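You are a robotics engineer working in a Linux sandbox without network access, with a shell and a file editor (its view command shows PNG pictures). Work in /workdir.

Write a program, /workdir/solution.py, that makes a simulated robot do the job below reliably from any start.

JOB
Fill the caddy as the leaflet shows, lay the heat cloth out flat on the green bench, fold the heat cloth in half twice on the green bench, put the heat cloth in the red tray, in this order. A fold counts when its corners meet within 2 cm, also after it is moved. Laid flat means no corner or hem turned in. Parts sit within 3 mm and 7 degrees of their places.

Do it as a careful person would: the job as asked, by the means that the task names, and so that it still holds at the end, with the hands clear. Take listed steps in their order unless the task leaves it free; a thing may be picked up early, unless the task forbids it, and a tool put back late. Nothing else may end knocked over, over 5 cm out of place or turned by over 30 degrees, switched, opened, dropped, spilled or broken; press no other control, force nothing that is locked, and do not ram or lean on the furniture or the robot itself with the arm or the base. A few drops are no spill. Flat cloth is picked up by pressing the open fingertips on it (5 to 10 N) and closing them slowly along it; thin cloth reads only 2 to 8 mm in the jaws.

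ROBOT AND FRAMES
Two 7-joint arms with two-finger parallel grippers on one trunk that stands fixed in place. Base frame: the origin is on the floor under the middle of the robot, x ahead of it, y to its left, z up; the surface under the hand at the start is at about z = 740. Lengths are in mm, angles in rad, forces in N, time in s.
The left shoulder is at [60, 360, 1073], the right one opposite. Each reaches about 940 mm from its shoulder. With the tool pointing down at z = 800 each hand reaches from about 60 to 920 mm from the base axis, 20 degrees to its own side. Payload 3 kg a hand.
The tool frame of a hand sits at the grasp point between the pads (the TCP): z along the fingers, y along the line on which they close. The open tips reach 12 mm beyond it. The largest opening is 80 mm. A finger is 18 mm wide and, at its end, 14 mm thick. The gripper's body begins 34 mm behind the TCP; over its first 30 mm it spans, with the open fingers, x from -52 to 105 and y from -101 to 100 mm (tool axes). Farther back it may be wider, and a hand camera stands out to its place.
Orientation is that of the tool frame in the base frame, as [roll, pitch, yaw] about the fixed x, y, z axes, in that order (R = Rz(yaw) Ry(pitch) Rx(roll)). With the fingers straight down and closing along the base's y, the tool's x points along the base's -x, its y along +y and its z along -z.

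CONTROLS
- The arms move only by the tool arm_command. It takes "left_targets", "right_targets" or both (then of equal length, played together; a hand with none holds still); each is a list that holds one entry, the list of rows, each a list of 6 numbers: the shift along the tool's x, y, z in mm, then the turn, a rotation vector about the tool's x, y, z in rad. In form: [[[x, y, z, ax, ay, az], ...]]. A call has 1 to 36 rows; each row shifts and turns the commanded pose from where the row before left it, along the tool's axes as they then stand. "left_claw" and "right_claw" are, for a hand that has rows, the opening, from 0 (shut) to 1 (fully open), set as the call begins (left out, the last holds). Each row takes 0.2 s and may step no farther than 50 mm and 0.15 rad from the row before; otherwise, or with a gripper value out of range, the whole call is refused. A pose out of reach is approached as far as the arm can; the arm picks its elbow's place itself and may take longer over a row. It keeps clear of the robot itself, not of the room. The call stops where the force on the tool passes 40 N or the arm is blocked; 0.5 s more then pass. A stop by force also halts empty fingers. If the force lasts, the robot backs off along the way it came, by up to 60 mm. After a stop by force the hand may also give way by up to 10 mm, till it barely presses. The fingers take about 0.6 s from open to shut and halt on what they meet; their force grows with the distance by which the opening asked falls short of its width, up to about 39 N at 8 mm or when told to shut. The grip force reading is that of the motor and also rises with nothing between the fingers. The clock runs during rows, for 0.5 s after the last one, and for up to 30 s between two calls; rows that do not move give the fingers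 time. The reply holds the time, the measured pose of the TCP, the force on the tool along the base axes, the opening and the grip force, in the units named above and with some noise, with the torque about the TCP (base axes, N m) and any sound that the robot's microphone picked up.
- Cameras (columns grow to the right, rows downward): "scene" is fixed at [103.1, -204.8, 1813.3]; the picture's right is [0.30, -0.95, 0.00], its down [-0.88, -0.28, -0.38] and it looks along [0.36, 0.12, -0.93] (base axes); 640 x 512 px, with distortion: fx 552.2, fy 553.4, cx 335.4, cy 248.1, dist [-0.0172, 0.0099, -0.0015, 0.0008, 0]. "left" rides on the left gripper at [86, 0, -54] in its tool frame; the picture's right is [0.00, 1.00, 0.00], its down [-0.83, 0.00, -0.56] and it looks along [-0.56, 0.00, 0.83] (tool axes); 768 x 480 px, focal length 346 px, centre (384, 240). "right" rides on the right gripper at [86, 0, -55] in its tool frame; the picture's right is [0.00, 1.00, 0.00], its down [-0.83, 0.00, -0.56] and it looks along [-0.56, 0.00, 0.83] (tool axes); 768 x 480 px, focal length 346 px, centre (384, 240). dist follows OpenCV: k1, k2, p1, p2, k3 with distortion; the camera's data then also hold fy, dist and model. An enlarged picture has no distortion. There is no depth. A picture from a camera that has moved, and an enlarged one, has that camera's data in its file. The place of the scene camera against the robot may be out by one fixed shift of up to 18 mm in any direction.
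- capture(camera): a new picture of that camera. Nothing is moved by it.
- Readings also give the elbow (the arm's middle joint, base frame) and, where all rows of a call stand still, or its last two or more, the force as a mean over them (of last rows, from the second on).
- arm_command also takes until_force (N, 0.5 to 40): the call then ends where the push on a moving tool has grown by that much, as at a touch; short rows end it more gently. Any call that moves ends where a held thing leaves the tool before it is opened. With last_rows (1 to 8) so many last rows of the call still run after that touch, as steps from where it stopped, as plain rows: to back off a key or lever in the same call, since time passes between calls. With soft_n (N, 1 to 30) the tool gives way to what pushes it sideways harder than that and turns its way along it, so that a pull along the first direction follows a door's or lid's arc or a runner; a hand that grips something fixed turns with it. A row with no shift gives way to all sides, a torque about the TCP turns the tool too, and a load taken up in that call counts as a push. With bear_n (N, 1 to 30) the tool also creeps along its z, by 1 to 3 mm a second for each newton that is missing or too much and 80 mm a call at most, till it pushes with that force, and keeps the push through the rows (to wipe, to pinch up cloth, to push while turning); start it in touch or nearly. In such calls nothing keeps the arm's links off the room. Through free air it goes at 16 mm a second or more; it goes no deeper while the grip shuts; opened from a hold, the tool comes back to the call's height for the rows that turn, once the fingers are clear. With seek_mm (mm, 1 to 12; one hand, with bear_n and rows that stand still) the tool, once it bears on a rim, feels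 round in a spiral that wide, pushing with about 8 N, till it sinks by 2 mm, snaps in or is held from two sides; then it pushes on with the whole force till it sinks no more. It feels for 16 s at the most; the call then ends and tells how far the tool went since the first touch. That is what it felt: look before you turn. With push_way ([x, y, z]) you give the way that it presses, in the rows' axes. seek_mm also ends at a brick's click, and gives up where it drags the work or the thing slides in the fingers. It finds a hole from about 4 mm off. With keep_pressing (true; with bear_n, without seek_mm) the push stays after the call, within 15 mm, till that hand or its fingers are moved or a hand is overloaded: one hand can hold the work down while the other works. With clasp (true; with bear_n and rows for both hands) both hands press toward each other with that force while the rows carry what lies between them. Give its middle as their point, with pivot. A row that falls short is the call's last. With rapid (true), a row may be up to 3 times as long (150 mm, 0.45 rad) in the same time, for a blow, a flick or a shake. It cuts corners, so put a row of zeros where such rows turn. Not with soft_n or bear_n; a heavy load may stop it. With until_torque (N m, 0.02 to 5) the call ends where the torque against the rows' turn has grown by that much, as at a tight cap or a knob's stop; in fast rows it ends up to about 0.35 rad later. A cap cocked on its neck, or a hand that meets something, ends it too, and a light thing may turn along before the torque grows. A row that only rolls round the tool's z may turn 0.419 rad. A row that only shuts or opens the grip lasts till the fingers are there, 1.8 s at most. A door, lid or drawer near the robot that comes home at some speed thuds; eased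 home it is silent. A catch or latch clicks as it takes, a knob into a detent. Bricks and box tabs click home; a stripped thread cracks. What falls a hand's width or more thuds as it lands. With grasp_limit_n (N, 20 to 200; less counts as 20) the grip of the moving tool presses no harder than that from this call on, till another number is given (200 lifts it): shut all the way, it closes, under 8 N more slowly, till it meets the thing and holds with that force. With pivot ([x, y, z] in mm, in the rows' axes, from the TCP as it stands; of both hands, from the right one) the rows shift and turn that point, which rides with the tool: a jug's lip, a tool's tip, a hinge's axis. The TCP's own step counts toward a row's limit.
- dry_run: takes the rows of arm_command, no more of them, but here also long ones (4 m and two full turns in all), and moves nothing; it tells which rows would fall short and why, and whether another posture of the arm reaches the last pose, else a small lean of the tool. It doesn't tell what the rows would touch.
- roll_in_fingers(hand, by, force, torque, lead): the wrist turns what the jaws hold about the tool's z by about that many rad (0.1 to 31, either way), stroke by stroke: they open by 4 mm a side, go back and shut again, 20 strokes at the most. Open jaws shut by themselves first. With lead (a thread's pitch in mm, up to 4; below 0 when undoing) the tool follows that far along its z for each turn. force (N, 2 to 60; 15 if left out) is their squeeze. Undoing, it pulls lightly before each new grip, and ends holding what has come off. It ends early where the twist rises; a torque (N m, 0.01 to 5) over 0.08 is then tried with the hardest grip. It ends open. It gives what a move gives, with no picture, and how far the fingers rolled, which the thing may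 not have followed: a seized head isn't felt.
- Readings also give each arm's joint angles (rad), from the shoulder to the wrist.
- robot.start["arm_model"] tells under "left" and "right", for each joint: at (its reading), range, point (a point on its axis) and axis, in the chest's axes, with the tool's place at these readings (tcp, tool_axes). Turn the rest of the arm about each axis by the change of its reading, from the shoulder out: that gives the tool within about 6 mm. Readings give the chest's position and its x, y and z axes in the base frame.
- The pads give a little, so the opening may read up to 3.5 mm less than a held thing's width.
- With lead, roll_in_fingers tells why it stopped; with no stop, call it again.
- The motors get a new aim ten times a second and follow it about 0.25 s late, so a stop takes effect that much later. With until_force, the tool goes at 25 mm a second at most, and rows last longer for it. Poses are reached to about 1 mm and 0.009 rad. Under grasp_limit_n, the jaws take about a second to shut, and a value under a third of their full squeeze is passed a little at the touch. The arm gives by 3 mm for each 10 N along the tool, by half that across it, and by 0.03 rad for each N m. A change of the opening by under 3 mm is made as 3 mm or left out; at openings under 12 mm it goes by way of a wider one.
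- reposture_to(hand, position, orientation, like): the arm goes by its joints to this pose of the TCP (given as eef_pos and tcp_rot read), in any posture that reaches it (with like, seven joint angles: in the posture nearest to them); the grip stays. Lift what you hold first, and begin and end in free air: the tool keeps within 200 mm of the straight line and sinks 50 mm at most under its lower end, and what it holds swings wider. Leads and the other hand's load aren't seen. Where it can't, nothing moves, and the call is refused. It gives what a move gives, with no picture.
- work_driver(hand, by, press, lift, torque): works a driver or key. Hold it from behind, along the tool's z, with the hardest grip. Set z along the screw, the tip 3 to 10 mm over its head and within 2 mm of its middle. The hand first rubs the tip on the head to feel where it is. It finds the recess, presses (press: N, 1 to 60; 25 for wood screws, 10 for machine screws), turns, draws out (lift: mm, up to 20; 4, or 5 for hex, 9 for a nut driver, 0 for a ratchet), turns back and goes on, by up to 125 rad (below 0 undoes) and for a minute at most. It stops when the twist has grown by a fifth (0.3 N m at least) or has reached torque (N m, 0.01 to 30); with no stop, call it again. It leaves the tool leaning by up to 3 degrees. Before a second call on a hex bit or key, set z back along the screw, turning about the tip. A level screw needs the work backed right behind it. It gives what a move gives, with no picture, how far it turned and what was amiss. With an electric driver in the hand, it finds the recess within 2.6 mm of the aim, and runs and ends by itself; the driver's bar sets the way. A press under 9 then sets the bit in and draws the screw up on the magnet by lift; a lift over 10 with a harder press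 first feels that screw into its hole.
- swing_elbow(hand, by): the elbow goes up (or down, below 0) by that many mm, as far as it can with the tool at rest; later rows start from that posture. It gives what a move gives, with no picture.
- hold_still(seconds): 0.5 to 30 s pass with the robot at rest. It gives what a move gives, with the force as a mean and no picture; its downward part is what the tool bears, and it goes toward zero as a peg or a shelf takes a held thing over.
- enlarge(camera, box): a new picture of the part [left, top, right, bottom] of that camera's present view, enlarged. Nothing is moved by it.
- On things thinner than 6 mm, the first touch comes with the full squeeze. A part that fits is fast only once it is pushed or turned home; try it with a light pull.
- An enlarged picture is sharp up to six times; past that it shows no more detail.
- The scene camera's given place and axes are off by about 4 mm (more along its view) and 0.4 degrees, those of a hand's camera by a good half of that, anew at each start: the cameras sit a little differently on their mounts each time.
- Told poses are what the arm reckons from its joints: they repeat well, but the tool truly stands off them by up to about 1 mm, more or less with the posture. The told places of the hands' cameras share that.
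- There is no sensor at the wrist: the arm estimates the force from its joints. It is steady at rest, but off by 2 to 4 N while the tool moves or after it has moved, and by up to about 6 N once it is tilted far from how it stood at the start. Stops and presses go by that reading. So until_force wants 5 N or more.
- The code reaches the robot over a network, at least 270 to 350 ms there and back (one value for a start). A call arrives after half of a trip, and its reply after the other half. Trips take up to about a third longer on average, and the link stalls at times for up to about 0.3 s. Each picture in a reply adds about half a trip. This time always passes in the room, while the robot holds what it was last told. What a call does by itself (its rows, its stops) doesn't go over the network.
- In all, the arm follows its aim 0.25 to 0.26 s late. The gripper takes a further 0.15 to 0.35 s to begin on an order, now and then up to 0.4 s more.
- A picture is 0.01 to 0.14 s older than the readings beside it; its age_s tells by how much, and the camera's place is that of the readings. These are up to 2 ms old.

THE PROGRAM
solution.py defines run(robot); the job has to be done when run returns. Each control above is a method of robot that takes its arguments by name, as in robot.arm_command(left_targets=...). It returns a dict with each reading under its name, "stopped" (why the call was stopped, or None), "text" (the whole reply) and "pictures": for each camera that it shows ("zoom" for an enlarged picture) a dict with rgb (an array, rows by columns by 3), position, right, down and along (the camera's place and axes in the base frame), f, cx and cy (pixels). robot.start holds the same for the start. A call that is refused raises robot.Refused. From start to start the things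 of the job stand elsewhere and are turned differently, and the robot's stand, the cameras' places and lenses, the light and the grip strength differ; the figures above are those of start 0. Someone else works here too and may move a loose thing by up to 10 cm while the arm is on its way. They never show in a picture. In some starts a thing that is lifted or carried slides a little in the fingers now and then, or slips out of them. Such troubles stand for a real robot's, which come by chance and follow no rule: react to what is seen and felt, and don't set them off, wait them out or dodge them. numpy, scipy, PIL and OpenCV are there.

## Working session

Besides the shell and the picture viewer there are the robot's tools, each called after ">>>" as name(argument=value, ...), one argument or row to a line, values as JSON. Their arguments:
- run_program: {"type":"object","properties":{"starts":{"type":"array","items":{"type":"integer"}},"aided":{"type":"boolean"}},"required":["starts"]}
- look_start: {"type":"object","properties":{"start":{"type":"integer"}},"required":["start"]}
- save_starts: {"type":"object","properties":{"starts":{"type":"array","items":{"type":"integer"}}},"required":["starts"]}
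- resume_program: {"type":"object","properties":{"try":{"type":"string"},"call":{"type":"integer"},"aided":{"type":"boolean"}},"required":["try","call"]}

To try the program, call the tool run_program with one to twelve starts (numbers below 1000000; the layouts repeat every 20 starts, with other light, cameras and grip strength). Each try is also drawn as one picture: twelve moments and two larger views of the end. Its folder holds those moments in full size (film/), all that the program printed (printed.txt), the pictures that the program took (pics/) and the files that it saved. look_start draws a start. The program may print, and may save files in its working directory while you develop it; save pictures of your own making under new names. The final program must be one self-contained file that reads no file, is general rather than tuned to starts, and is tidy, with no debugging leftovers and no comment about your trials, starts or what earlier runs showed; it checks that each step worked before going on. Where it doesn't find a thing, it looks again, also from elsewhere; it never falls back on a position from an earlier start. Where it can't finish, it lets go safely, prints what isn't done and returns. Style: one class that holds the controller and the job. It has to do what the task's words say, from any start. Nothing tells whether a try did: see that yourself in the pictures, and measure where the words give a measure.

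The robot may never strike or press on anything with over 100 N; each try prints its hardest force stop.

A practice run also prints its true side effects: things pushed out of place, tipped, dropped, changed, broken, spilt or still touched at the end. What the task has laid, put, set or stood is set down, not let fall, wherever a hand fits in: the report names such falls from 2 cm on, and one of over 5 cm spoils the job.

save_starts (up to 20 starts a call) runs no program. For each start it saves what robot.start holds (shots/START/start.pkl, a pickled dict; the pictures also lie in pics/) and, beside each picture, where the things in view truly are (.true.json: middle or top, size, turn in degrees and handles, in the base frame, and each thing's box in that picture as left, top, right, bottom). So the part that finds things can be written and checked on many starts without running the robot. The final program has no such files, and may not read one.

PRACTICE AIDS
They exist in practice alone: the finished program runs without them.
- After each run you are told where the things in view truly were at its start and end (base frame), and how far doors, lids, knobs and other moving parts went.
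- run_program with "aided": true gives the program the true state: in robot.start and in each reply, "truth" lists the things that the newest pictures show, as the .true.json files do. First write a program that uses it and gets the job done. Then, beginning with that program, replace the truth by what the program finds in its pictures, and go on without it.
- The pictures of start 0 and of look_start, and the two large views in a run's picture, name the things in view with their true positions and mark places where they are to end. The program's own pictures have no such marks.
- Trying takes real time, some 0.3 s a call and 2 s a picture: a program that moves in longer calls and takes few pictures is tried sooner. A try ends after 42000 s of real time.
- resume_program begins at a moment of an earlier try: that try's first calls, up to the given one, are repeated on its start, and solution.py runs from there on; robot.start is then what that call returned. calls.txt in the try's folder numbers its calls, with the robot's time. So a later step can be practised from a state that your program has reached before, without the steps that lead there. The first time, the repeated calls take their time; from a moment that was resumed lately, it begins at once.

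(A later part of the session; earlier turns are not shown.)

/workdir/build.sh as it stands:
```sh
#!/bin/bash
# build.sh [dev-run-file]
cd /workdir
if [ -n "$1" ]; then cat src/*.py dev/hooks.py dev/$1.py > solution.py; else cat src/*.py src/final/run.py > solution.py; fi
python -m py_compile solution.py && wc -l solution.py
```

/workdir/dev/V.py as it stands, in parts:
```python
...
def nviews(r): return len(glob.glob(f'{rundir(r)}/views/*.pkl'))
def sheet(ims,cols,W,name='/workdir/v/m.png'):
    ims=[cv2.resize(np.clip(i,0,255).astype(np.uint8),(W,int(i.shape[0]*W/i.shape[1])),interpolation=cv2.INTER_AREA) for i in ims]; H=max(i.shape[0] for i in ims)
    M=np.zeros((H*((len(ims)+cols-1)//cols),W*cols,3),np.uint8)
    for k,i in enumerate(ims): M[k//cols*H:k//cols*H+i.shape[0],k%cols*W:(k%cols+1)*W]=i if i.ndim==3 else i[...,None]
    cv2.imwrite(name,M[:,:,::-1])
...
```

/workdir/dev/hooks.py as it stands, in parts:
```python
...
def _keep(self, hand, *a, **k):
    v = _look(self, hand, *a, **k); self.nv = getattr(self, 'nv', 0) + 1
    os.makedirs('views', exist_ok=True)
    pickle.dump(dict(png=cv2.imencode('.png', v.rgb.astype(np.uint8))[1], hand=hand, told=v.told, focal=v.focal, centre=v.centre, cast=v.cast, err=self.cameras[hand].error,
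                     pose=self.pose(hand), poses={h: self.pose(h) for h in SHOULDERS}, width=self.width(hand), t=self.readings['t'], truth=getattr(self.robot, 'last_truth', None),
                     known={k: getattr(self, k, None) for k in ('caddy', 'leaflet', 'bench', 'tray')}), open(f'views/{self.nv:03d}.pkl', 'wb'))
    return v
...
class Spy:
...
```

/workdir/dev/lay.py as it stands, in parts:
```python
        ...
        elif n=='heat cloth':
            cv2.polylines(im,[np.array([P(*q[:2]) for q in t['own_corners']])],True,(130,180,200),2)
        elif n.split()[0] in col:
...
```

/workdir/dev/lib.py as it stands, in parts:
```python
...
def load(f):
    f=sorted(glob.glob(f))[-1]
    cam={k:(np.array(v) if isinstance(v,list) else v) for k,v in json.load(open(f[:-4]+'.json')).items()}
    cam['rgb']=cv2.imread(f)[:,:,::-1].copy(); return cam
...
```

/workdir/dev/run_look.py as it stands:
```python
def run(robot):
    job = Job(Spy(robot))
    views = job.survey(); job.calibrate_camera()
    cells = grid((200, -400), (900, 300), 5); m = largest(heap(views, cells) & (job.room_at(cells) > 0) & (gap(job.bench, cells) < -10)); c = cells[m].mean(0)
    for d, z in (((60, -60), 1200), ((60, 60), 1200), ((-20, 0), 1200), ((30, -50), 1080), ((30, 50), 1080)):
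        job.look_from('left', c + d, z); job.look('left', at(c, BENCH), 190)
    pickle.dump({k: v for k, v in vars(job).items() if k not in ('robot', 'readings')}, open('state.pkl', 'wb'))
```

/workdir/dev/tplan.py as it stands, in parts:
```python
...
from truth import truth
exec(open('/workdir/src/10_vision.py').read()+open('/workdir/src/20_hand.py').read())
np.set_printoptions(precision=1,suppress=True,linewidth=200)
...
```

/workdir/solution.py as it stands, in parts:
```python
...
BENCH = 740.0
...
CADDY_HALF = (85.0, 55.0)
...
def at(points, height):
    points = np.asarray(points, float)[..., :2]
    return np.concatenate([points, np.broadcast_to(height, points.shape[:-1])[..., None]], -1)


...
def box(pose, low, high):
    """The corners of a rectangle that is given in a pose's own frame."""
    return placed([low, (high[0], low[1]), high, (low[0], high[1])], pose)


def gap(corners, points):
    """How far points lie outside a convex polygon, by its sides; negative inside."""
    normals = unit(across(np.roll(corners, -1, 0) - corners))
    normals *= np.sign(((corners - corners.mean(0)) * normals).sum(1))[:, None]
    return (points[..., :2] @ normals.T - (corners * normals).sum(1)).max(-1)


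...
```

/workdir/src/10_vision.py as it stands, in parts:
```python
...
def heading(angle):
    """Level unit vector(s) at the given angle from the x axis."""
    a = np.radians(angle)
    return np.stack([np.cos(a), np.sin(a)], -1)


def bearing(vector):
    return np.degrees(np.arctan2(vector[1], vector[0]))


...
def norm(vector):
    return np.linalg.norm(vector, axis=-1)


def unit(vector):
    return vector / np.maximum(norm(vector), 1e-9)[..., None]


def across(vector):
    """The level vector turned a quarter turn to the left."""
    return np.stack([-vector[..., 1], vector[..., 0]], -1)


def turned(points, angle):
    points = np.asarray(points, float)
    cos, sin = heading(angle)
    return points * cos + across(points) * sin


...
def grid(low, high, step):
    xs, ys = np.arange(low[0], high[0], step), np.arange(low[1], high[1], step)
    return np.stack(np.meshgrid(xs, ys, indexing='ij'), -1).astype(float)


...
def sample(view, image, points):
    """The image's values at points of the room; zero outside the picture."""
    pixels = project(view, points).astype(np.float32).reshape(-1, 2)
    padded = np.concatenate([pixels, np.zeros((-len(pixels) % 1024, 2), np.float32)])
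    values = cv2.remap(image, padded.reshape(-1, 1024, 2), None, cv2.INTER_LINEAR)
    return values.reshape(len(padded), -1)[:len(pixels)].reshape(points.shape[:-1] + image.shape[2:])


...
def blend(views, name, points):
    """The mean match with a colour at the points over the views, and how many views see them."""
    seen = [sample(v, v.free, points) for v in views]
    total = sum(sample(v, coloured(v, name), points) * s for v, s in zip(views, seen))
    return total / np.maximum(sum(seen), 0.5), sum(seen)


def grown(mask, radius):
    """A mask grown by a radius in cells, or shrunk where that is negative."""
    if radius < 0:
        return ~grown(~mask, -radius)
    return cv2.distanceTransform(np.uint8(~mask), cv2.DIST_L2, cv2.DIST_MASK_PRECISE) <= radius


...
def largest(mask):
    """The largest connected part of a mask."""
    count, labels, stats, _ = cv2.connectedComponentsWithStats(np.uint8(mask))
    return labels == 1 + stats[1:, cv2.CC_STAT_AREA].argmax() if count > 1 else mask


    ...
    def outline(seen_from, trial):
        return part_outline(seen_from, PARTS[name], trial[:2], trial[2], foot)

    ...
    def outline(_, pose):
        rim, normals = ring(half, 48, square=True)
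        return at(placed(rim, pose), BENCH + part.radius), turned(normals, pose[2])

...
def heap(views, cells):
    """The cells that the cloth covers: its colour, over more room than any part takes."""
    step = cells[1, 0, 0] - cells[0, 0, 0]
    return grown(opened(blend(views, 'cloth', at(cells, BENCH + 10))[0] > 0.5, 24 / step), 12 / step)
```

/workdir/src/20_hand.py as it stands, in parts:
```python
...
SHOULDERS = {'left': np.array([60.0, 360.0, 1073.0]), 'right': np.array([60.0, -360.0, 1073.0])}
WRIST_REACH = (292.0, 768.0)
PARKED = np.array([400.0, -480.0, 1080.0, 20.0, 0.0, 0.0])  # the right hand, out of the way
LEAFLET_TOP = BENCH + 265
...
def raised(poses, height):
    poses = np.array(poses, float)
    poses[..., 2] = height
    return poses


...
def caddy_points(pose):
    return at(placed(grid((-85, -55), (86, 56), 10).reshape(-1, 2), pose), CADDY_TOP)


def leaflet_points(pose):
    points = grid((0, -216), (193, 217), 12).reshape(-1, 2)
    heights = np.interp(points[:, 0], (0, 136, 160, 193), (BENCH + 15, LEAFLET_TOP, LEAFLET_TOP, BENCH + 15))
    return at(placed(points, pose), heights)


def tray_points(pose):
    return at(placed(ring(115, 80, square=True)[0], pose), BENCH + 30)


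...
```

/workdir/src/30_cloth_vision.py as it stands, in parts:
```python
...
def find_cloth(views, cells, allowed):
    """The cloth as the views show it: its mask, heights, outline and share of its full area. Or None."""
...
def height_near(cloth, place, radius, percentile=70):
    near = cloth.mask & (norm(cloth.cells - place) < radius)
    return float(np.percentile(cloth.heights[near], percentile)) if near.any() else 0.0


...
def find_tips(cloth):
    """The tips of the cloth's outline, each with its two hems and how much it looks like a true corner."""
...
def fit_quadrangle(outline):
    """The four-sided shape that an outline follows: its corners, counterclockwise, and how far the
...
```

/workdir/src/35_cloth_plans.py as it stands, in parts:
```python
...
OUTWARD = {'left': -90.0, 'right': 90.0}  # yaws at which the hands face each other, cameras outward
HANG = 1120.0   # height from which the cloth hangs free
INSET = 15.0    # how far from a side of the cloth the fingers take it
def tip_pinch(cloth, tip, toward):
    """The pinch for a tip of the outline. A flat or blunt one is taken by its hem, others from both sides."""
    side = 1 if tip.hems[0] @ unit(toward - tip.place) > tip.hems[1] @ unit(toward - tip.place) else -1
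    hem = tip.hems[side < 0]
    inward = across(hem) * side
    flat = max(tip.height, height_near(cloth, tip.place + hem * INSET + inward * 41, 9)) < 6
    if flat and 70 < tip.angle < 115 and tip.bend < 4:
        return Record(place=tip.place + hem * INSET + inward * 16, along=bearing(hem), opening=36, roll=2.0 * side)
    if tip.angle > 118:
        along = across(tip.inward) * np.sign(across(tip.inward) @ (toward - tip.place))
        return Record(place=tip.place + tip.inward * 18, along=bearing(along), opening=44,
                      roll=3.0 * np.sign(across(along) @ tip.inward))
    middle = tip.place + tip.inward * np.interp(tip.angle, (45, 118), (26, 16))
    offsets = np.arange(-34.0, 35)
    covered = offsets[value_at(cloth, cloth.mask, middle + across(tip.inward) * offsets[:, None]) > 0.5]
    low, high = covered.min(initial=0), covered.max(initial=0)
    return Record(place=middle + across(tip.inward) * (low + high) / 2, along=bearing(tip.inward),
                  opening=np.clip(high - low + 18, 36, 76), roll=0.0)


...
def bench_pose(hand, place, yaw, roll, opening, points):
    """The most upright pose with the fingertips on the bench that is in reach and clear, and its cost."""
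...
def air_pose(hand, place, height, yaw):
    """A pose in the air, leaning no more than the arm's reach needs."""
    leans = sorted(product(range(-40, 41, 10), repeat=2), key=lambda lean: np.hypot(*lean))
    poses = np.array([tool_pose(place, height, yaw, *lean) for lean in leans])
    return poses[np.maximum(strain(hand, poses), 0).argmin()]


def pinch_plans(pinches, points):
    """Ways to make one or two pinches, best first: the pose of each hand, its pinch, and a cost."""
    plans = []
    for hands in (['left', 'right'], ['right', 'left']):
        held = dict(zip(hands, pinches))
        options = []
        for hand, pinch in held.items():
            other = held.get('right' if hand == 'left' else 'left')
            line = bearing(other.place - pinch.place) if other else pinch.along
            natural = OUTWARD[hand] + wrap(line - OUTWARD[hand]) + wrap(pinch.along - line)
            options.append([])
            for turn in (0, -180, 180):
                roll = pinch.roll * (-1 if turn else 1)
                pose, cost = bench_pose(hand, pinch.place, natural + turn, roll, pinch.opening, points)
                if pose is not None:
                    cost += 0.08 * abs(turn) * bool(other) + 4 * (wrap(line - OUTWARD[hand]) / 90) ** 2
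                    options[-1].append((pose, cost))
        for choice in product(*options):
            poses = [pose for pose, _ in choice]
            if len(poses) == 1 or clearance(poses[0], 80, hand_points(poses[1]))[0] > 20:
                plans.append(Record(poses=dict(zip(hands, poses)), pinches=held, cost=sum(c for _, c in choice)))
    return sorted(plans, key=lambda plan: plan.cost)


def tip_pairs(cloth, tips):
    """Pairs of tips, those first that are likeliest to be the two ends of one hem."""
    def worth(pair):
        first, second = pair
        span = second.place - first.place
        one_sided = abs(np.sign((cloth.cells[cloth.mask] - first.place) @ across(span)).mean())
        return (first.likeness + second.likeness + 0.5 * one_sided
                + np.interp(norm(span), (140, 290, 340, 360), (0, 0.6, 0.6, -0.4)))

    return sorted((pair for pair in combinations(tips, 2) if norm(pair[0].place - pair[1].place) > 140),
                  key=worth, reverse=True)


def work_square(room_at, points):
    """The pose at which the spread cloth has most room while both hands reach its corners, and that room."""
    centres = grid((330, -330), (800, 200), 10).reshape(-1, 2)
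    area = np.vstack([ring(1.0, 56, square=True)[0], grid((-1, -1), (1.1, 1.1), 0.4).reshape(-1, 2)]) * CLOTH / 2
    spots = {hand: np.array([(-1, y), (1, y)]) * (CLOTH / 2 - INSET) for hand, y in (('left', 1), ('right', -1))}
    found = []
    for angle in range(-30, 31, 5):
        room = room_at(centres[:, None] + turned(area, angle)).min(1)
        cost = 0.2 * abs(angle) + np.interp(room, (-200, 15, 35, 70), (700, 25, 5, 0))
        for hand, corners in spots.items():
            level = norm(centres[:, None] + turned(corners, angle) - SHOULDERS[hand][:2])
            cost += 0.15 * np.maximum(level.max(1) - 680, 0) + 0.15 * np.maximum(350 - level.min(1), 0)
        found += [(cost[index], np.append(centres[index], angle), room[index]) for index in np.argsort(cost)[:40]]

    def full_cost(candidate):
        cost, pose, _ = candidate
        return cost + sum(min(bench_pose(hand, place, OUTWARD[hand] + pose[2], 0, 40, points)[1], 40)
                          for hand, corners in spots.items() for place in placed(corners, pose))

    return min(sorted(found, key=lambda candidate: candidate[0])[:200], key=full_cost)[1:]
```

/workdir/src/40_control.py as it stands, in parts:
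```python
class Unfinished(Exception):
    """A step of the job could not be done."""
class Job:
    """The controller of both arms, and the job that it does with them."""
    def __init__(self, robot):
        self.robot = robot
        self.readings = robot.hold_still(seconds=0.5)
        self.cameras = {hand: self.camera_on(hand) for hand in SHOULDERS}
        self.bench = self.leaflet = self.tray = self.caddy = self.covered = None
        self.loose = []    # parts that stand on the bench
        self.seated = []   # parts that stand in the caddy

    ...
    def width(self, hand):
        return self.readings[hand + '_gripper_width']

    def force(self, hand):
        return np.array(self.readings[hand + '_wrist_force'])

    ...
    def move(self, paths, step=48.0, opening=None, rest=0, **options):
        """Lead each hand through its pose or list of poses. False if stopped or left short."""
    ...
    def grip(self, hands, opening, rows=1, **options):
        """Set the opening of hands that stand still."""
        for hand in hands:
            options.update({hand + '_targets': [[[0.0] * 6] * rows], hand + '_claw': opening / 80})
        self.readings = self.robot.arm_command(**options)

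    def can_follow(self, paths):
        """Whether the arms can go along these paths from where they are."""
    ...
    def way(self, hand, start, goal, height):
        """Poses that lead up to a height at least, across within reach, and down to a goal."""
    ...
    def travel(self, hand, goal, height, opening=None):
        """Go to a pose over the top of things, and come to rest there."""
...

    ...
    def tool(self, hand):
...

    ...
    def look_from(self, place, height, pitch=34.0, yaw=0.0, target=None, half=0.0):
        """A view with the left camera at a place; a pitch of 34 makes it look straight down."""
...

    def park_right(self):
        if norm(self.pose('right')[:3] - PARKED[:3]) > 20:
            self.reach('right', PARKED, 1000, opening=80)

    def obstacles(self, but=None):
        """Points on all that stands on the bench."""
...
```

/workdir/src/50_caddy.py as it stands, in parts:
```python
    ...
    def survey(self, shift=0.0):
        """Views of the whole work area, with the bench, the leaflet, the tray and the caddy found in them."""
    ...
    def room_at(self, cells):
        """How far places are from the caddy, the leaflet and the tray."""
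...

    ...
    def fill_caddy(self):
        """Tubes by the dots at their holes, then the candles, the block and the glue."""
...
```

View /workdir/start0/pics/000_scene.png

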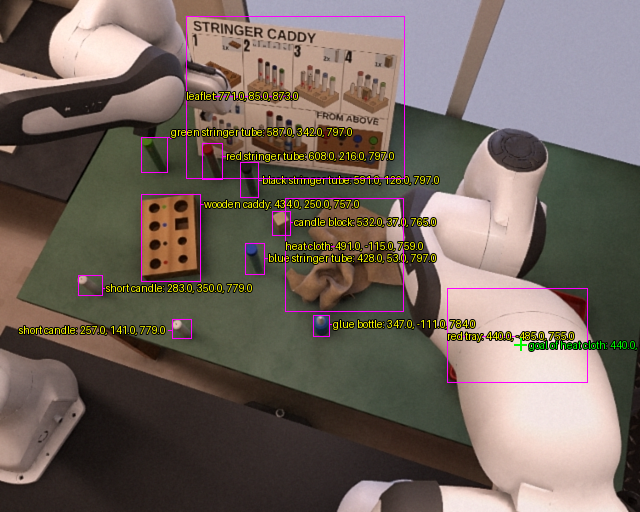

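```bash
cd /workdir && cat > src/60_cloth.py <<'EOF'

    # ------------------------------------------------------------ handling the cloth

    def free_room(self, cells):
        """How far places are from the things on the bench and from its edge."""
        return np.minimum(self.room_at(cells), -gap(self.bench, cells))

    def spot_cloth(self):
        """The rough place of the cloth, from wide views."""
        self.park_right()
        cells = grid((150, -700), (1000, 700), 5)
        views = [self.look_from(place, 1230) for place in ((520, 150), (520, -80))]
        mask = largest(heap(views, cells) & (self.room_at(cells) > 0) & (gap(self.bench, cells) < -10))
        return cells[mask].mean(0) if mask.any() else self.square[:2]

    def see_cloth(self, place):
        """The cloth from three places above it. Follows it if it is not where it was expected."""
        self.park_right()
        for _ in range(4):
            views = [self.look_from(place + turned(offset, 70), 1230, yaw=70, target=at(place, BENCH), half=235)
                     for offset in ((105, -60), (105, 60), (30, 0))]
            cells = grid(place - 260, place + 260, 1.25)
            allowed = ((gap(self.bench, cells) < -3) & (gap(box(self.leaflet, (0, -210), (193, 210)), cells) > 2)
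                       & (gap(box(self.caddy, np.negative(CADDY_HALF), CADDY_HALF), cells) > 6))
            cloth = find_cloth(views, cells, allowed)
            self.note('cloth', cloth and (cloth.centre, cloth.share))
            if cloth and blend(views, 'cloth', at(cloth.outline + unit(cloth.outline - cloth.centre) * 8, BENCH))[1].min() > 1.5 \
                    and np.abs(cloth.outline - place).max() < 255:
                cloth.views = views
                return cloth
            place = (cloth.outline.min(0) + cloth.outline.max(0)) / 2 if cloth else self.spot_cloth()
        if cloth is None:
            raise Unfinished('the cloth was not found')
        cloth.views = views
        return cloth

    def has_cloth(self, hand):
        return self.width(hand) > 0.9 and self.readings[hand + '_finger_force'] > 2.5

    def go_over(self, poses, openings):
        """Bring each hand over its pose, the left one first out of the other's way."""
        for hand in sorted(poses):
            self.reach(hand, raised(poses[hand], 900), 960, openings[hand])
        if 'left' not in poses:
            pass

    def approach(self, poses, openings):
        """Bring the open hands to a height over their poses. False if the arms cannot."""
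        if 'left' not in poses:
            self.reach('left', PARKED * (1, -1, 1, -1, 1, 1), 1000, opening=80)
        for hand in sorted(poses):
            goal = raised(poses[hand], 880)
            if not (self.can_follow({hand: self.way(hand, self.pose(hand), goal, 960)})
                    and self.travel(hand, goal, 960, openings[hand])):
                return False
        return self.can_follow(poses)

    def pinch(self, poses, heights, press=7):
        """Press the open fingertips on the cloth and close them. Gives the hands that then hold it."""
        if not self.move({hand: pose + (0, 0, 5 + heights[hand], 0, 0, 0) for hand, pose in poses.items()}, step=20):
            return []
        self.grip(poses, None, rows=3, bear_n=press)
        self.grip(poses, 0, rows=2, bear_n=press)
        if self.readings['stopped']:
            self.grip(poses, 0, rows=2)
        self.note('pinch', [(h, self.pose(h)[2].round(1), self.width(h), self.readings[h + '_finger_force']) for h in poses], self.readings['stopped'])
        self.move({hand: self.pose(hand) + (0, 0, 12, 0, 0, 0) for hand in poses}, step=6, opening=0, rest=1)
        self.note('held', [(h, self.width(h), self.readings[h + '_finger_force']) for h in poses])
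        return [hand for hand in poses if self.has_cloth(hand)]

    def release(self, hands, opening=36):
        """Let go of the cloth and rise from it slowly."""
        self.grip(hands, opening, rows=2)
        self.move({hand: [self.pose(hand) + (0, 0, 15, 0, 0, 0)] for hand in hands}, step=5)
        self.move({hand: [raised(self.pose(hand), 900)] for hand in hands}, step=22)

    def line(self):
        """The middle between the hands, the direction square to the line that joins them, and their distance."""
        left, right = self.pose('left'), self.pose('right')
        return (left + right)[:2] / 2, bearing(left - right) - 90, norm((left - right)[:2])

    def swing(self, stations, **options):
        """Lead both hands, facing each other, through stations (x, y, height, direction, distance)."""
        middle, angle, span = self.line()
        stations = np.vstack([np.r_[middle, self.pose('left')[2], angle, span], stations])
        paths = {hand: [] for hand in SHOULDERS}
        for index, (start, end) in enumerate(zip(stations, stations[1:])):
            count = int(max(norm(end[:3] - start[:3]) / 90, abs(end[3] - start[3]) / 15)) + 1
            for share in np.arange(1, count + 1) / count:
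                for hand, pose in facing(start + (end - start) * share).items():
                    if index == 0:
                        pose[3:] += (1 - share) * (self.pose(hand) - facing(start)[hand])[3:]
                    paths[hand].append(pose)
        return self.move(paths, **options)

    def lay_with_both(self, way, taut):
        """Lift the cloth by two points, stretch it, and lay it on the work square along a way (1 or -1)."""
        middle, angle, span = self.line()
        span = min(span, max(span - 20, 150))
        if not self.move({hand: raised(self.pose(hand), 860) for hand in SHOULDERS}, step=22):
            return
        x, y, turn = self.square
        self.swing([(*(middle + (x, y)) / 2, 1050, angle, span), (x, y, HANG, turn, span)], rest=1)
        self.note('hanging', self.line(), [(self.width(h), self.force(h)) for h in SHOULDERS])
        if not all(map(self.has_cloth, SHOULDERS)):
            return
        self.swing([(x, y, HANG, turn, 440)], step=2.5, until_force=6)
        span = self.line()[2]
        self.note('taut', span, [(self.width(h), self.force(h)) for h in SHOULDERS])
        if not all(map(self.has_cloth, SHOULDERS)):
            return
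        span = min(span - 5, 330)
        ahead = heading(turn) * way
        for reach in range(147, 0, -12):
            end = facing((*(self.square[:2] + ahead * reach), 0, turn, span))
            ends = {hand: bench_pose(hand, pose[:2], pose[3], 0, 40, self.obstacles())[0] for hand, pose in end.items()}
            if all(pose is not None for pose in ends.values()):
                break
        else:
            raise Unfinished('there is no room to lay the cloth out')
        end = self.square[:2] + ahead * reach
        for run in range(380, 320, -10):
            hem = np.array([end - ahead * run + across(ahead) * side for side in range(-165, 166, 33)])
            if self.room_at(hem).min() > 5:
                break
        start = (*(end - ahead * run), 1075, turn, span)
        self.note('lay', way, reach, run)
        self.swing([(*start[:2], HANG - 15, turn, span), start], step=30, rest=3)
        paths = {hand: [] for hand in SHOULDERS}
        for share in (0.25, 0.5, 0.75):
            for hand, pose in facing((*(end - ahead * (run - (run - 10) * share)), 1075 - 310 * share, turn, span)).items():
                paths[hand].append(pose)
        for hand, pose in ends.items():
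            paths[hand].append(pose + np.r_[-10 * ahead, 13, 0, 0, 0])
        if self.move(paths):
            self.move({hand: pose + (0, 0, 5, 0, 0, 0) for hand, pose in ends.items()}, step=10)
            self.note('laid', [self.width(h) for h in SHOULDERS])
            self.release(list(SHOULDERS))

    def lay_with_one(self, hand):
        """Lift the cloth by one point and lay it along a diagonal of the work square."""
        other = 'right' if hand == 'left' else 'left'
        self.grip([other], 40)
        self.reach(other, PARKED * ((1, -1, 1, -1, 1, 1) if other == 'left' else 1), 1000)
        side = 1 if hand == 'left' else -1
        ahead = heading(self.square[2] + 45 * side)
        for reach in range(190, 0, -15):
            end = self.square[:2] + ahead * reach
            pose = bench_pose(hand, end, bearing(ahead), 0, 40, self.obstacles())[0]
            if pose is not None:
                break
        else:
            raise Unfinished('there is no room to lay the cloth out')
        now = self.pose(hand)
        self.move({hand: raised(now, max(860, now[2]))}, step=22)
        self.move({hand: [air_pose(hand, (now[:2] + self.square[:2]) / 2, 1100, now[3]), air_pose(hand, self.square[:2], 1200, pose[3])]
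                   + [air_pose(hand, end - ahead * 400, 1200, pose[3])]}, rest=3)
        self.move({hand: [air_pose(hand, end - ahead * 400 * share, 765 + 435 * share, pose[3]) for share in (0.75, 0.5, 0.25)]
                   + [pose + (0, 0, 13, 0, 0, 0)]})
        self.move({hand: pose + (0, 0, 5, 0, 0, 0)}, step=10)
        self.note('laid one', hand, self.width(hand))
        self.release([hand])

    def is_flat(self, cloth):
        corners, short, dents = fit_quadrangle(cloth.outline)
        sides = norm(corners - np.roll(corners, 1, 0))
        self.note('quad', sides, short, dents, np.percentile(cloth.heights[grown(cloth.mask, -4)], (50, 95, 99.5)))
        return sides.min() > CLOTH - 12 and short.max() < 7 and dents.max() < 8

    def spread_cloth(self, lays=8):
        """Take the cloth by its tips and lay it out, again and again, till it lies flat."""
        self.square, room = work_square(self.free_room, self.obstacles())
        self.note('square', self.square, room)
        place, failed = self.spot_cloth(), []
        for _ in range(lays):
            cloth = self.see_cloth(place)
            if self.is_flat(cloth):
                self.show(cloth, None)
                return cloth
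            tips = find_tips(cloth)
            for tip in tips:
                tip.likeness *= 0.5 ** sum(norm(tip.place - spot) < 30 for spot in failed)
            choices = [[tip_pinch(cloth, a, b.place), tip_pinch(cloth, b, a.place)] for a, b in tip_pairs(cloth, tips)]
            choices += [[tip_pinch(cloth, tip, cloth.centre)] for tip in sorted(tips, key=lambda tip: -tip.likeness)]
            for plan in (plan for pinches in choices for plan in pinch_plans(pinches, self.obstacles())[:3]):
                if self.approach(plan.poses, {hand: pinch.opening for hand, pinch in plan.pinches.items()}):
                    break
            else:
                raise Unfinished('no part of the cloth is in reach')
            self.show(cloth, plan)
            hands = self.pinch(plan.poses, {hand: height_near(cloth, pinch.place, 30, 90) for hand, pinch in plan.pinches.items()})
            place = self.square[:2]
            if len(hands) < len(plan.poses) and len(failed) < 4:
                failed += [pinch.place for hand, pinch in plan.pinches.items() if hand not in hands]
                self.move({hand: self.pose(hand) - (0, 0, 8, 0, 0, 0) for hand in plan.poses}, step=8)
                self.release(list(plan.poses))
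                place = cloth.centre
                continue
            failed = []
            if len(hands) == 2:
                middle, angle, _ = self.line()
                self.lay_with_both(1 if (middle - cloth.centre) @ heading(angle) > 0 else -1, False)
            for hand in filter(self.has_cloth, SHOULDERS):
                if self.width(hand) < 25:
                    self.lay_with_one(hand)
        self.show(self.see_cloth(place), None)
        raise Unfinished('the cloth could not be laid flat')
EOF
python - <<'EOF'
import re
p='/workdir/src/60_cloth.py'; s=open(p).read()
a=s.index("    def go_over"); b=s.index("    def approach")
s=s[:a]+s[b:]
s=s.replace('''return self.width(hand) > 0.9 and self.readings[hand + '_finger_force'] > 2.5''','''return 0.9 < self.width(hand) < 25 and self.readings[hand + '_finger_force'] > 2.5''')
s=s.replace('''                if self.width(hand) < 25:
                    self.lay_with_one(hand)
''','''                self.lay_with_one(hand)
''')
open(p,'w').write(s)
p='/workdir/src/40_control.py'; s=open(p).read()
s=s.replace('''        """Set the opening of hands that stand still."""
        for hand in hands:
            options.update({hand + '_targets': [[[0.0] * 6] * rows], hand + '_claw': opening / 80})
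''','''        """Set the opening of hands that stand still, or with None keep it."""
        for hand in hands:
            options[hand + '_targets'] = [[[0.0] * 6] * rows]
            if opening is not None:
                options[hand + '_claw'] = opening / 80
''')
open(p,'w').write(s)
p='/workdir/src/35_cloth_plans.py'; s=open(p).read()
s=s.replace('''def pinch_plans(''','''def facing(station):
    """The poses of hands that face each other at a station: (x, y, height, direction, distance)."""
    x, y, height, angle, span = station
    return {hand: air_pose(hand, (x, y) - heading(angle + yaw) * span / 2, height, angle + yaw)
            for hand, yaw in OUTWARD.items()}


def pinch_plans(''')
open(p,'w').write(s)
EOF
cat >> dev/hooks.py <<'EOF'
def ortho(cloth):
    pts = at(cloth.cells, BENCH + np.where(cloth.mask, cv2.GaussianBlur(cloth.heights, (0, 0), 2), 1.5))
    v = cloth.views[-1]; im = sample(v, v.rgb, pts); free = sample(v, v.free, pts) > 0.99
    for v in cloth.views[:-1]:
        im[~free] = sample(v, v.rgb, pts)[~free]; free |= sample(v, v.free, pts) > 0.99
    im = im * 170 / np.percentile(im[cloth.mask].max(-1), 80)
    return np.ascontiguousarray(np.clip(im, 0, 255).astype(np.uint8)[::-1, ::-1])
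def _show(self, cloth, plan, tag=''):
    os.makedirs('steps', exist_ok=True); self.ns = getattr(self, 'ns', 0) + 1
    im = ortho(cloth); n = im.shape[0]
    px = lambda p: tuple(int(round(n - 1 - a)) for a in ((np.asarray(p)[:2] - cloth.cells[0, 0]) / 1.25)[::-1])
    truth = [t for t in (getattr(self.robot, 'last_truth', None) or []) if 'own_corners' in t]
    pickle.dump(dict(cloth={k: v for k, v in vars(cloth).items() if k not in ('views', 'cells')}, origin=cloth.cells[0, 0], shape=cloth.cells.shape, im=cv2.imencode('.jpg', im, [1, 95])[1], truth=truth and truth[0],
                     plan=plan, view=self.nv, t=self.readings['t'], known={k: getattr(self, k, None) for k in ('caddy', 'leaflet', 'bench', 'tray', 'square')}), open(f'steps/{self.ns:02d}.pkl', 'wb'))
    for t in truth:
        for i, c in enumerate(t['own_corners']): cv2.circle(im, px(c), 3, (0, 255, 255), -1); cv2.putText(im, str(i), px(np.array(c[:2]) + (4, -4)), 0, 0.6, (0, 255, 255), 2)
    for hand, p in (plan.pinches.items() if plan else []):
        d = across(heading(p.along)) * p.opening / 2
        cv2.line(im, px(p.place - d), px(p.place + d), (255, 0, 255) if hand == 'left' else (255, 255, 0), 2)
    cv2.putText(im, f"{self.ns} t{self.readings['t']:.0f} {cloth.share:.2f} {tag}", (4, 20), 0, 0.7, (255, 255, 255), 2)
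    cv2.imwrite(f'steps/{self.ns:02d}.png', im[..., ::-1])
    self.note('STEP', self.ns, truth and np.round(truth[0]['own_corners']).tolist(), plan and {h: (p.round(), round(plan.pinches[h].opening)) for h, p in plan.poses.items()})
Job.show = _show
def save_state(job): pickle.dump({k: v for k, v in vars(job).items() if k not in ('robot', 'readings')}, open('state.pkl', 'wb'))
EOF
cat > dev/run_spread.py <<'EOF'
def run(robot):
    job = Job(Spy(robot))
    try:
        job.fill_caddy(); save_state(job); job.note('CADDY DONE')
        job.spread_cloth(7)
    except Unfinished as e: job.note('UNFINISHED', e)
    except Exception: job.note(traceback.format_exc()); print('CRASH')
    job.note('end')
EOF
tail -3 runs/033_start0/calls.txt; python -c "
import pickle;from types import SimpleNamespace
d=pickle.load(open('/workdir/runs/033_start0/state.pkl','rb'));print(d.keys())"
```

```text
129 237.6 s arm_command
130 237.9 s capture
131 238.5 s enlarge
dict_keys(['cameras', 'bench', 'leaflet', 'tray', 'caddy', 'covered', 'loose', 'seated', 'nv'])
```

```bash
cd /workdir && cat > dev/run_resume.py <<'EOF'
def restore(robot, src):
    job = Job(Spy(robot)); n = os.getcwd().split('start')[-1]
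    vars(job).update(pickle.load(open(f'/workdir/runs/{src}_start{n}/state.pkl', 'rb'))); job.nv = job.ns = 0
    return job
def run(robot):
    job = restore(robot, '033')
    try:
        caddy = job.caddy; job.survey(); job.caddy = caddy; save_state(job)
        job.spread_cloth(3)
    except Unfinished as e: job.note('UNFINISHED', e)
    except Exception: job.note(traceback.format_exc()); print('CRASH')
    job.note('end')
EOF
./build.sh run_resume
```

```text
1620 solution.py
```

>>> resume_program(
  try="033_start0",
  call=131,
  aided=true,
)

```text
start 0: the program ran to its end; ended at 474 s after 129 calls; force stops 0; side effects: none; picture: runs/035_start0/film.png
truly, at the start (base frame, mm): wooden caddy middle [434.0, 250.0, 757.0], turned 25.0 degrees; green stringer tube middle [587.0, 342.0, 797.0], turned -82.0 degrees; red stringer tube middle [608.0, 216.0, 797.0], turned -75.0 degrees; blue stringer tube middle [428.0, 53.0, 797.0], turned -102.0 degrees; black stringer tube middle [591.0, 126.0, 797.0], turned -124.0 degrees; short candle middle [283.0, 350.0, 779.0], turned -97.0 degrees; short candle middle [257.0, 141.0, 779.0], turned -62.0 degrees; candle block middle [532.0, 37.0, 765.0], turned -132.0 degrees; glue bottle middle [347.0, -111.0, 784.0], turned 85.0 degrees; heat cloth middle [491.0, -115.0, 759.0], its own corners [[451.0, -11.0, 741.0], [424.0, -156.0, 753.0], [492.0, -268.0, 753.0], [606.0, -71.0, 741.0]], 37% lying open; green bench top [570.0, -107.0, 740.0], turned 90.0 degrees; kit tray top [440.0, -485.0, 744.0], turned -90.0 degrees; red tray middle [440.0, -485.0, 755.0], turned -90.0 degrees; leaflet middle [771.0, 85.0, 873.0], turned -80.0 degrees
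truly, at the end (base frame, mm): wooden caddy middle [433.0, 248.0, 757.0], turned 25.0 degrees; green stringer tube middle [478.0, 300.0, 805.0], turned -82.0 degrees; red stringer tube middle [365.0, 247.0, 805.0], turned -75.0 degrees; blue stringer tube middle [441.0, 282.0, 805.0], turned -103.0 degrees; black stringer tube middle [402.0, 265.0, 805.0], turned -124.0 degrees; short candle middle [391.0, 198.0, 787.0], turned -127.0 degrees; short candle middle [428.0, 215.0, 787.0], turned -65.0 degrees; candle block middle [463.0, 232.0, 773.0], turned -154.0 degrees; glue bottle middle [499.0, 249.0, 792.0], turned 88.0 degrees; heat cloth middle [466.0, -122.0, 752.0], its own corners [[275.0, -83.0, 741.0], [425.0, -134.0, 741.0], [667.0, -221.0, 741.0], [431.0, -123.0, 741.0]], 33% lying open; green bench top [570.0, -107.0, 740.0], turned 90.0 degrees; kit tray top [440.0, -485.0, 744.0], turned -90.0 degrees; red tray middle [440.0, -485.0, 755.0], turned -90.0 degrees; leaflet middle [771.0, 85.0, 873.0], turned -80.0 degrees
```

```bash
cd /workdir; cat runs/035_start0/log.txt | cut -c1-330; cat > dev/S.py <<'EOF'
import sys,glob,cv2,numpy as np,os
# S.py RUNGLOB [W] : one row of step pictures per run
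runs=sorted(glob.glob('/workdir/runs/'+sys.argv[1]),key=lambda r:(r.split('/')[-1][:3],int(r.split('start')[-1]))); W=int(sys.argv[2]) if len(sys.argv)>2 else 240
sl=eval('slice(%s)'%sys.argv[3]) if len(sys.argv)>3 else slice(None)
rows=[]
C=int(os.environ.get('C',0))
for r in runs:
    ims=[cv2.resize(cv2.imread(f),(W,W),interpolation=cv2.INTER_AREA) for f in sorted(glob.glob(r+'/steps/*.png'))[sl]]
    if ims: cv2.putText(ims[0],r.split('start')[-1],(4,W-6),0,0.7,(0,255,255),2); rows.append(ims)
if C: flat=sum(rows,[]); rows=[flat[i:i+C] for i in range(0,len(flat),C)]
M=np.zeros((W*len(rows),W*max(map(len,rows)),3),np.uint8)
for i,ims in enumerate(rows): M[i*W:(i+1)*W,:W*len(ims)]=np.hstack(ims)
cv2.imwrite('/workdir/v/m.png',M)
EOF
python dev/S.py 035_* 380
```

```text
[262] square [ 480. -120.   20.] 37.38
[279] cloth (([ 517.94, -127.96]), (0.3867940771349862))
[279] quad [286.77 246.34 209.51 248.4 ] [128.37  24.51  15.12  20.6 ] [69.24 18.32 59.38 69.58] [17. 55. 63.]
[292] STEP 1 [[451.0, -11.0, 741.0], [424.0, -156.0, 753.0], [492.0, -268.0, 753.0], [606.0, -71.0, 741.0]] {'right': (([ 501., -255.,  752.,   63.,    0.,    0.]), 56), 'left': (([616., -56., 752., -55.,   0.,  -3.]), 44)}
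[298] pinch [('right', (762.6), 1.8, 39.1), ('left', (760.7), 1.8, 38.2)] None
[300] held [('right', 1.8, 39.1), ('left', 1.8, 38.7)]
[306] hanging (([ 479.65, -120.3 ]), (20.362402810879615), (207.78433530947416)) [(1.8, ([-0.3,  1.2,  0. ])), (1.8, ([0.6, 0. , 0.3]))]
[310] taut 276.77 [(1.8, ([ 1.2, -1.7, -0.1])), (1.8, ([-0.1,  4. ,  0. ]))]
[310] lay 1 147 380
[318] laid [1.8, 1.8]
[340] cloth (([464.94, -99.88]), (1.0062557392102847))
[340] quad [332.79 330.9  328.27 335.16] [ 2.17  3.19  5.98 33.56] [ 1.09  1.75 23.66 24.79] [ 1.  4. 10.]
[354] STEP 2 [[251.0, 7.0, 741.0], [366.0, -304.0, 741.0], [672.0, -207.0, 741.0], [540.0, 53.0, 741.0]] {'right': (([ 376., -287.,  752.,  109.,    0.,   -2.]), 36), 'left': (([272.,  -3., 752., -70.,   0.,   2.]), 36)}
[361] pinch [('right', (754.3), 0.0, 29.8), ('left', (753.8), 2.4, 38.7)] None
[363] held [('right', 0.0, 30.2), ('left', 2.4, 38.8)]
[385] cloth (([459.01, -98.64]), (1.0056961662075299))
[385] quad [329.88 331.51 329.95 336.43] [ 4.94  4.32  5.03 33.7 ] [ 3.45  3.12 24.49 23.96] [1. 5. 8.]
[402] can_follow no
[402] can_follow no
[402] can_follow no
[402] can_follow no
[402] can_follow no
[402] can_follow no
[402] can_follow no
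[402] can_follow no
[402] can_follow no
[402] can_follow no
[402] can_follow no
[402] can_follow no
[402] can_follow no
[402] can_follow no
[402] can_follow no
[402] can_follow no
[402] can_follow no
[402] can_follow no
[402] can_follow no
[402] can_follow no
[402] can_follow no
[402] can_follow no
[402] can_follow no
[402] can_follow no
[402] can_follow no
[402] can_follow no
[402] can_follow no
[413] move (['left hand out of reach, approached as far as the arm can: row 2 (row 2: the arm would meet the other arm; short by 4.0 mm and 0.0 rad)'], [('left', ([ 374., -286.,  920.,   18.,   -0.,    2.]), ([ 400.,  480., 1080.,  -20.,    0.,    0.]))])
[414] move (['left hand out of reach, approached as far as the arm can: row 1 (row 1: the arm would meet the other arm; short by 42.0 mm and 0.0 rad)'], [('left', ([ 374., -286.,  920.,   18.,   -0.,    2.]), ([ 374., -286., 1090.,   18.,   -0.,    2.]))])
[418] reset_posture 
[428] STEP 3 [[245.0, 2.0, 741.0], [366.0, -304.0, 741.0], [671.0, -196.0, 741.0], [530.0, 54.0, 741.0]] {'right': (([ 654., -184.,  752.,   22.,    0.,    2.]), 36)}
[438] pinch [('right', (753.4), 2.8, 9.1)] None
[439] held [('right', 2.8, 9.5)]
[454] laid one right 2.8
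[473] cloth (([ 456.74, -120.1 ]), (0.326044536271809))
[473] STEP 4 [[275.0, -83.0, 741.0], [425.0, -134.0, 741.0], [667.0, -221.0, 741.0], [431.0, -123.0, 741.0]] None
[473] UNFINISHED the cloth could not be laid flat
[473] end
```

View /workdir/v/m.png

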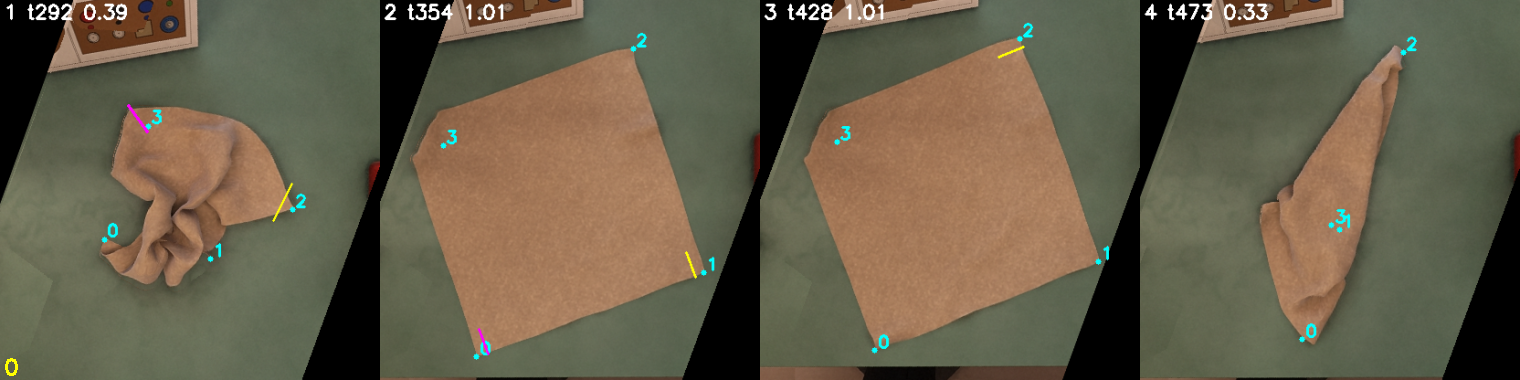

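```bash
cd /workdir && python - <<'EOF'
p='/workdir/src/20_hand.py'; s=open(p).read()
s=s.replace("PARKED = np.array([400.0, -480.0, 1080.0, 20.0, 0.0, 0.0])  # the right hand, out of the way",
"PARKED = {'left': np.array([400.0, 330, 1080, -40, 0, 0]), 'right': np.array([400.0, -480, 1080, 20, 0, 0])}")
open(p,'w').write(s)
p='/workdir/src/40_control.py'; s=open(p).read()
s=s.replace('''    def park_right(self):
        if norm(self.pose('right')[:3] - PARKED[:3]) > 20:
            self.reach('right', PARKED, 1000, opening=80)
''','''    def park(self, hand):
        if norm(self.pose(hand)[:3] - PARKED[hand][:3]) > 20:
            self.reach(hand, PARKED[hand], 1000, opening=80)
''')
s=s.replace("self.park_right()","self.park('right')")
open(p,'w').write(s)
p='/workdir/src/50_caddy.py'; s=open(p).read()
s=s.replace("self.park_right()","self.park('right')")
open(p,'w').write(s)
p='/workdir/src/35_cloth_plans.py'; s=open(p).read()
s=s.replace('''        return Record(place=tip.place + hem * INSET + inward * 16, along=bearing(hem), opening=36, roll=2.0 * side)
''','''        kind = np.random.choice(list('ABCD')); over, roll = dict(A=(-2, 2), B=(-2, 3.2), C=(5, 0), D=(10, 0))[kind]
        return Record(place=tip.place + hem * INSET + inward * (18 + over), along=bearing(hem), opening=36, roll=roll * side, kind=kind)
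''')
s=s.replace("roll=3.0 * np.sign(across(along) @ tip.inward))","roll=3.0 * np.sign(across(along) @ tip.inward), kind='blunt')")
s=s.replace("opening=np.clip(high - low + 18, 36, 76), roll=0.0)","opening=np.clip(high - low + 18, 36, 76), roll=0.0, kind='straddle')")
s=s[:s.index("def tip_pairs")]+'''def pair_worth(cloth, first, second):
    """How likely two tips are to be the two ends of one hem."""
    span = second.place - first.place
    one_sided = abs(np.sign((cloth.cells[cloth.mask] - first.place) @ across(span)).mean())
    return (first.likeness + second.likeness + 0.5 * one_sided
            + np.interp(norm(span), (140, 290, 340, 360), (0, 0.6, 0.6, -0.4)))


def spreading_plans(cloth, tips, points):
    """Ways to take the cloth by two tips, or else by one, best first."""
    pairs = sorted(((pair_worth(cloth, *pair), pair) for pair in combinations(tips, 2)
                    if norm(pair[0].place - pair[1].place) > 140), key=lambda each: -each[0])
    plans = []
    for worth, (first, second) in pairs[:8]:
        for plan in pinch_plans([tip_pinch(cloth, first, second.place), tip_pinch(cloth, second, first.place)], points)[:3]:
            plan.cost -= 50 * worth
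            plans.append(plan)
    for tip in tips:
        for plan in pinch_plans([tip_pinch(cloth, tip, cloth.centre)], points)[:2]:
            plan.cost -= 50 * tip.likeness
            plans.append(plan)
    return sorted(plans, key=lambda plan: plan.cost)


'''+s[s.index("def work_square"):]
open(p,'w').write(s)
p='/workdir/src/60_cloth.py'; s=open(p).read()
s=s.replace("self.park_right()","self.park('right')")
a=s.index("    def approach"); b=s.index("    def release")
s=s[:a]+'''    def approach(self, plans):
        """Bring the open hands over the pinches of the first plan that the arms can follow. Gives that plan."""
        for hand in SHOULDERS:
            self.park(hand)
        for plan in plans:
            paths = {hand: self.way(hand, self.pose(hand), raised(pose, 880), 960) for hand, pose in plan.poses.items()}
            if self.can_follow({hand: np.vstack([paths[hand], pose]) for hand, pose in plan.poses.items()}):
                if self.move(paths, opening={hand: pinch.opening for hand, pinch in plan.pinches.items()}, rest=1):
                    return plan
                for hand in SHOULDERS:
                    self.park(hand)
        raise Unfinished('the cloth is out of reach')

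    def pinch(self, poses, press=7):
        """Press the open fingertips on the cloth and close them. Gives the hands that then hold it."""
        if not self.move(poses, step=20):
            return []
        self.grip(poses, None, rows=3, bear_n=press)
        self.note('pressed', [(h, self.pose(h)[2].round(1), self.force(h), self.tool(h)[1].inv().apply(self.readings[h + '_wrist_torque'])) for h in poses])
        self.grip(poses, 0, rows=2, bear_n=press)
        if self.readings['stopped']:
            self.note('STOP', self.readings['stopped'])
            self.grip(poses, 0, rows=2)
        self.note('pinch', [(h, self.pose(h)[2].round(1), self.width(h), self.readings[h + '_finger_force']) for h in poses])
        return [hand for hand in poses if self.has_cloth(hand)]

    def take_cloth(self, cloth, plan):
        """Make the pinches of a plan; where one misses, try a wider one further in. Gives the hands that hold."""
        poses = {hand: pose + (0, 0, 5 + height_near(cloth, pose[:2], 30, 90), 0, 0, 0) for hand, pose in plan.poses.items()}
        self.note('kinds', {hand: pinch.kind for hand, pinch in plan.pinches.items()})
        hands = self.pinch(poses)
        missed = {hand: pose for hand, pose in poses.items() if hand not in hands}
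        if missed:
            self.move({hand: raised(self.pose(hand), pose[2] + 8) for hand, pose in missed.items()}, step=8)
            self.grip(missed, 50, rows=3)
            self.note('kinds', {hand: 'retry' for hand in missed})
            hands += self.pinch({hand: np.r_[pose[:2] + unit(cloth.centre - pose[:2]) * 22, pose[2:5], 0] for hand, pose in missed.items()})
        return hands

'''+s[b:]
s=s.replace('''        self.grip([other], 40)
        self.reach(other, PARKED * ((1, -1, 1, -1, 1, 1) if other == 'left' else 1), 1000)
''','''        self.park(other)
''')
a=s.index("            choices = [[tip_pinch"); b=s.index("            place = self.square[:2]\n            if len")
s=s[:a]+'''            plan = self.approach(spreading_plans(cloth, tips, self.obstacles()))
            self.show(cloth, plan, ' '.join(p.kind[:2] for h, p in sorted(plan.pinches.items())))
            hands = self.take_cloth(cloth, plan)
'''+s[b:]
s=s.replace('''                self.move({hand: self.pose(hand) - (0, 0, 8, 0, 0, 0) for hand in plan.poses}, step=8)
''','')
s=s.replace("                self.show(cloth, None)\n                return cloth","                self.show(cloth, None, 'FLAT')\n                return cloth")
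open(p,'w').write(s)
EOF
sed -i 's/job.spread_cloth(7)/job.spread_cloth(6)/' dev/run_spread.py; ./build.sh run_spread; python - <<'EOF'
exec(open('/workdir/dev/V.py').read().split("if __name__")[0])
for n in (1,2,3,4):
    d=pickle.load(open(f'/workdir/runs/035_start0/steps/{n:02d}.pkl','rb')); c=Record(**d['cloth']); c.cells=grid(d['origin'],d['origin']+1.25*np.array(d['shape'][:2])-.1,1.25)
    k=d['known']; pts=np.vstack([caddy_points(k['caddy']),leaflet_points(k['leaflet']),tray_points(k['tray'])])
    t=time.time(); P=spreading_plans(c,find_tips(c),pts); print(n,len(P),round(time.time()-t,1),[(round(p.cost),{h:q[[0,1,3,4]].round().tolist() for h,q in p.poses.items()}) for p in P[:2]])
EOF
```

```text
1635 solution.py
1 31 0.2 [(-74, {'right': [501.0, -255.0, 63.0, 0.0], 'left': [437.0, -29.0, -153.0, 0.0]}), (-70, {'right': [501.0, -255.0, 63.0, 0.0], 'left': [400.0, -69.0, -83.0, 0.0]})]
2 33 0.2 [(-152, {'right': [383.0, -284.0, 109.0, 0.0], 'left': [272.0, -3.0, -70.0, 0.0]}), (-138, {'right': [383.0, -284.0, 109.0, 0.0], 'left': [272.0, -3.0, -250.0, 0.0]})]
3 34 0.2 [(-139, {'right': [375.0, -286.0, 111.0, 0.0], 'left': [265.0, -7.0, -26.0, 0.0]}), (-130, {'left': [373.0, -279.0, 19.0, 0.0], 'right': [651.0, -186.0, 202.0, 16.0]})]
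4 23 0.1 [(-75, {'right': [653.0, -207.0, 166.0, 0.0], 'left': [450.0, -44.0, -127.0, 0.0]}), (-60, {'right': [653.0, -207.0, 166.0, 0.0], 'left': [450.0, -44.0, 53.0, 0.0]})]
```

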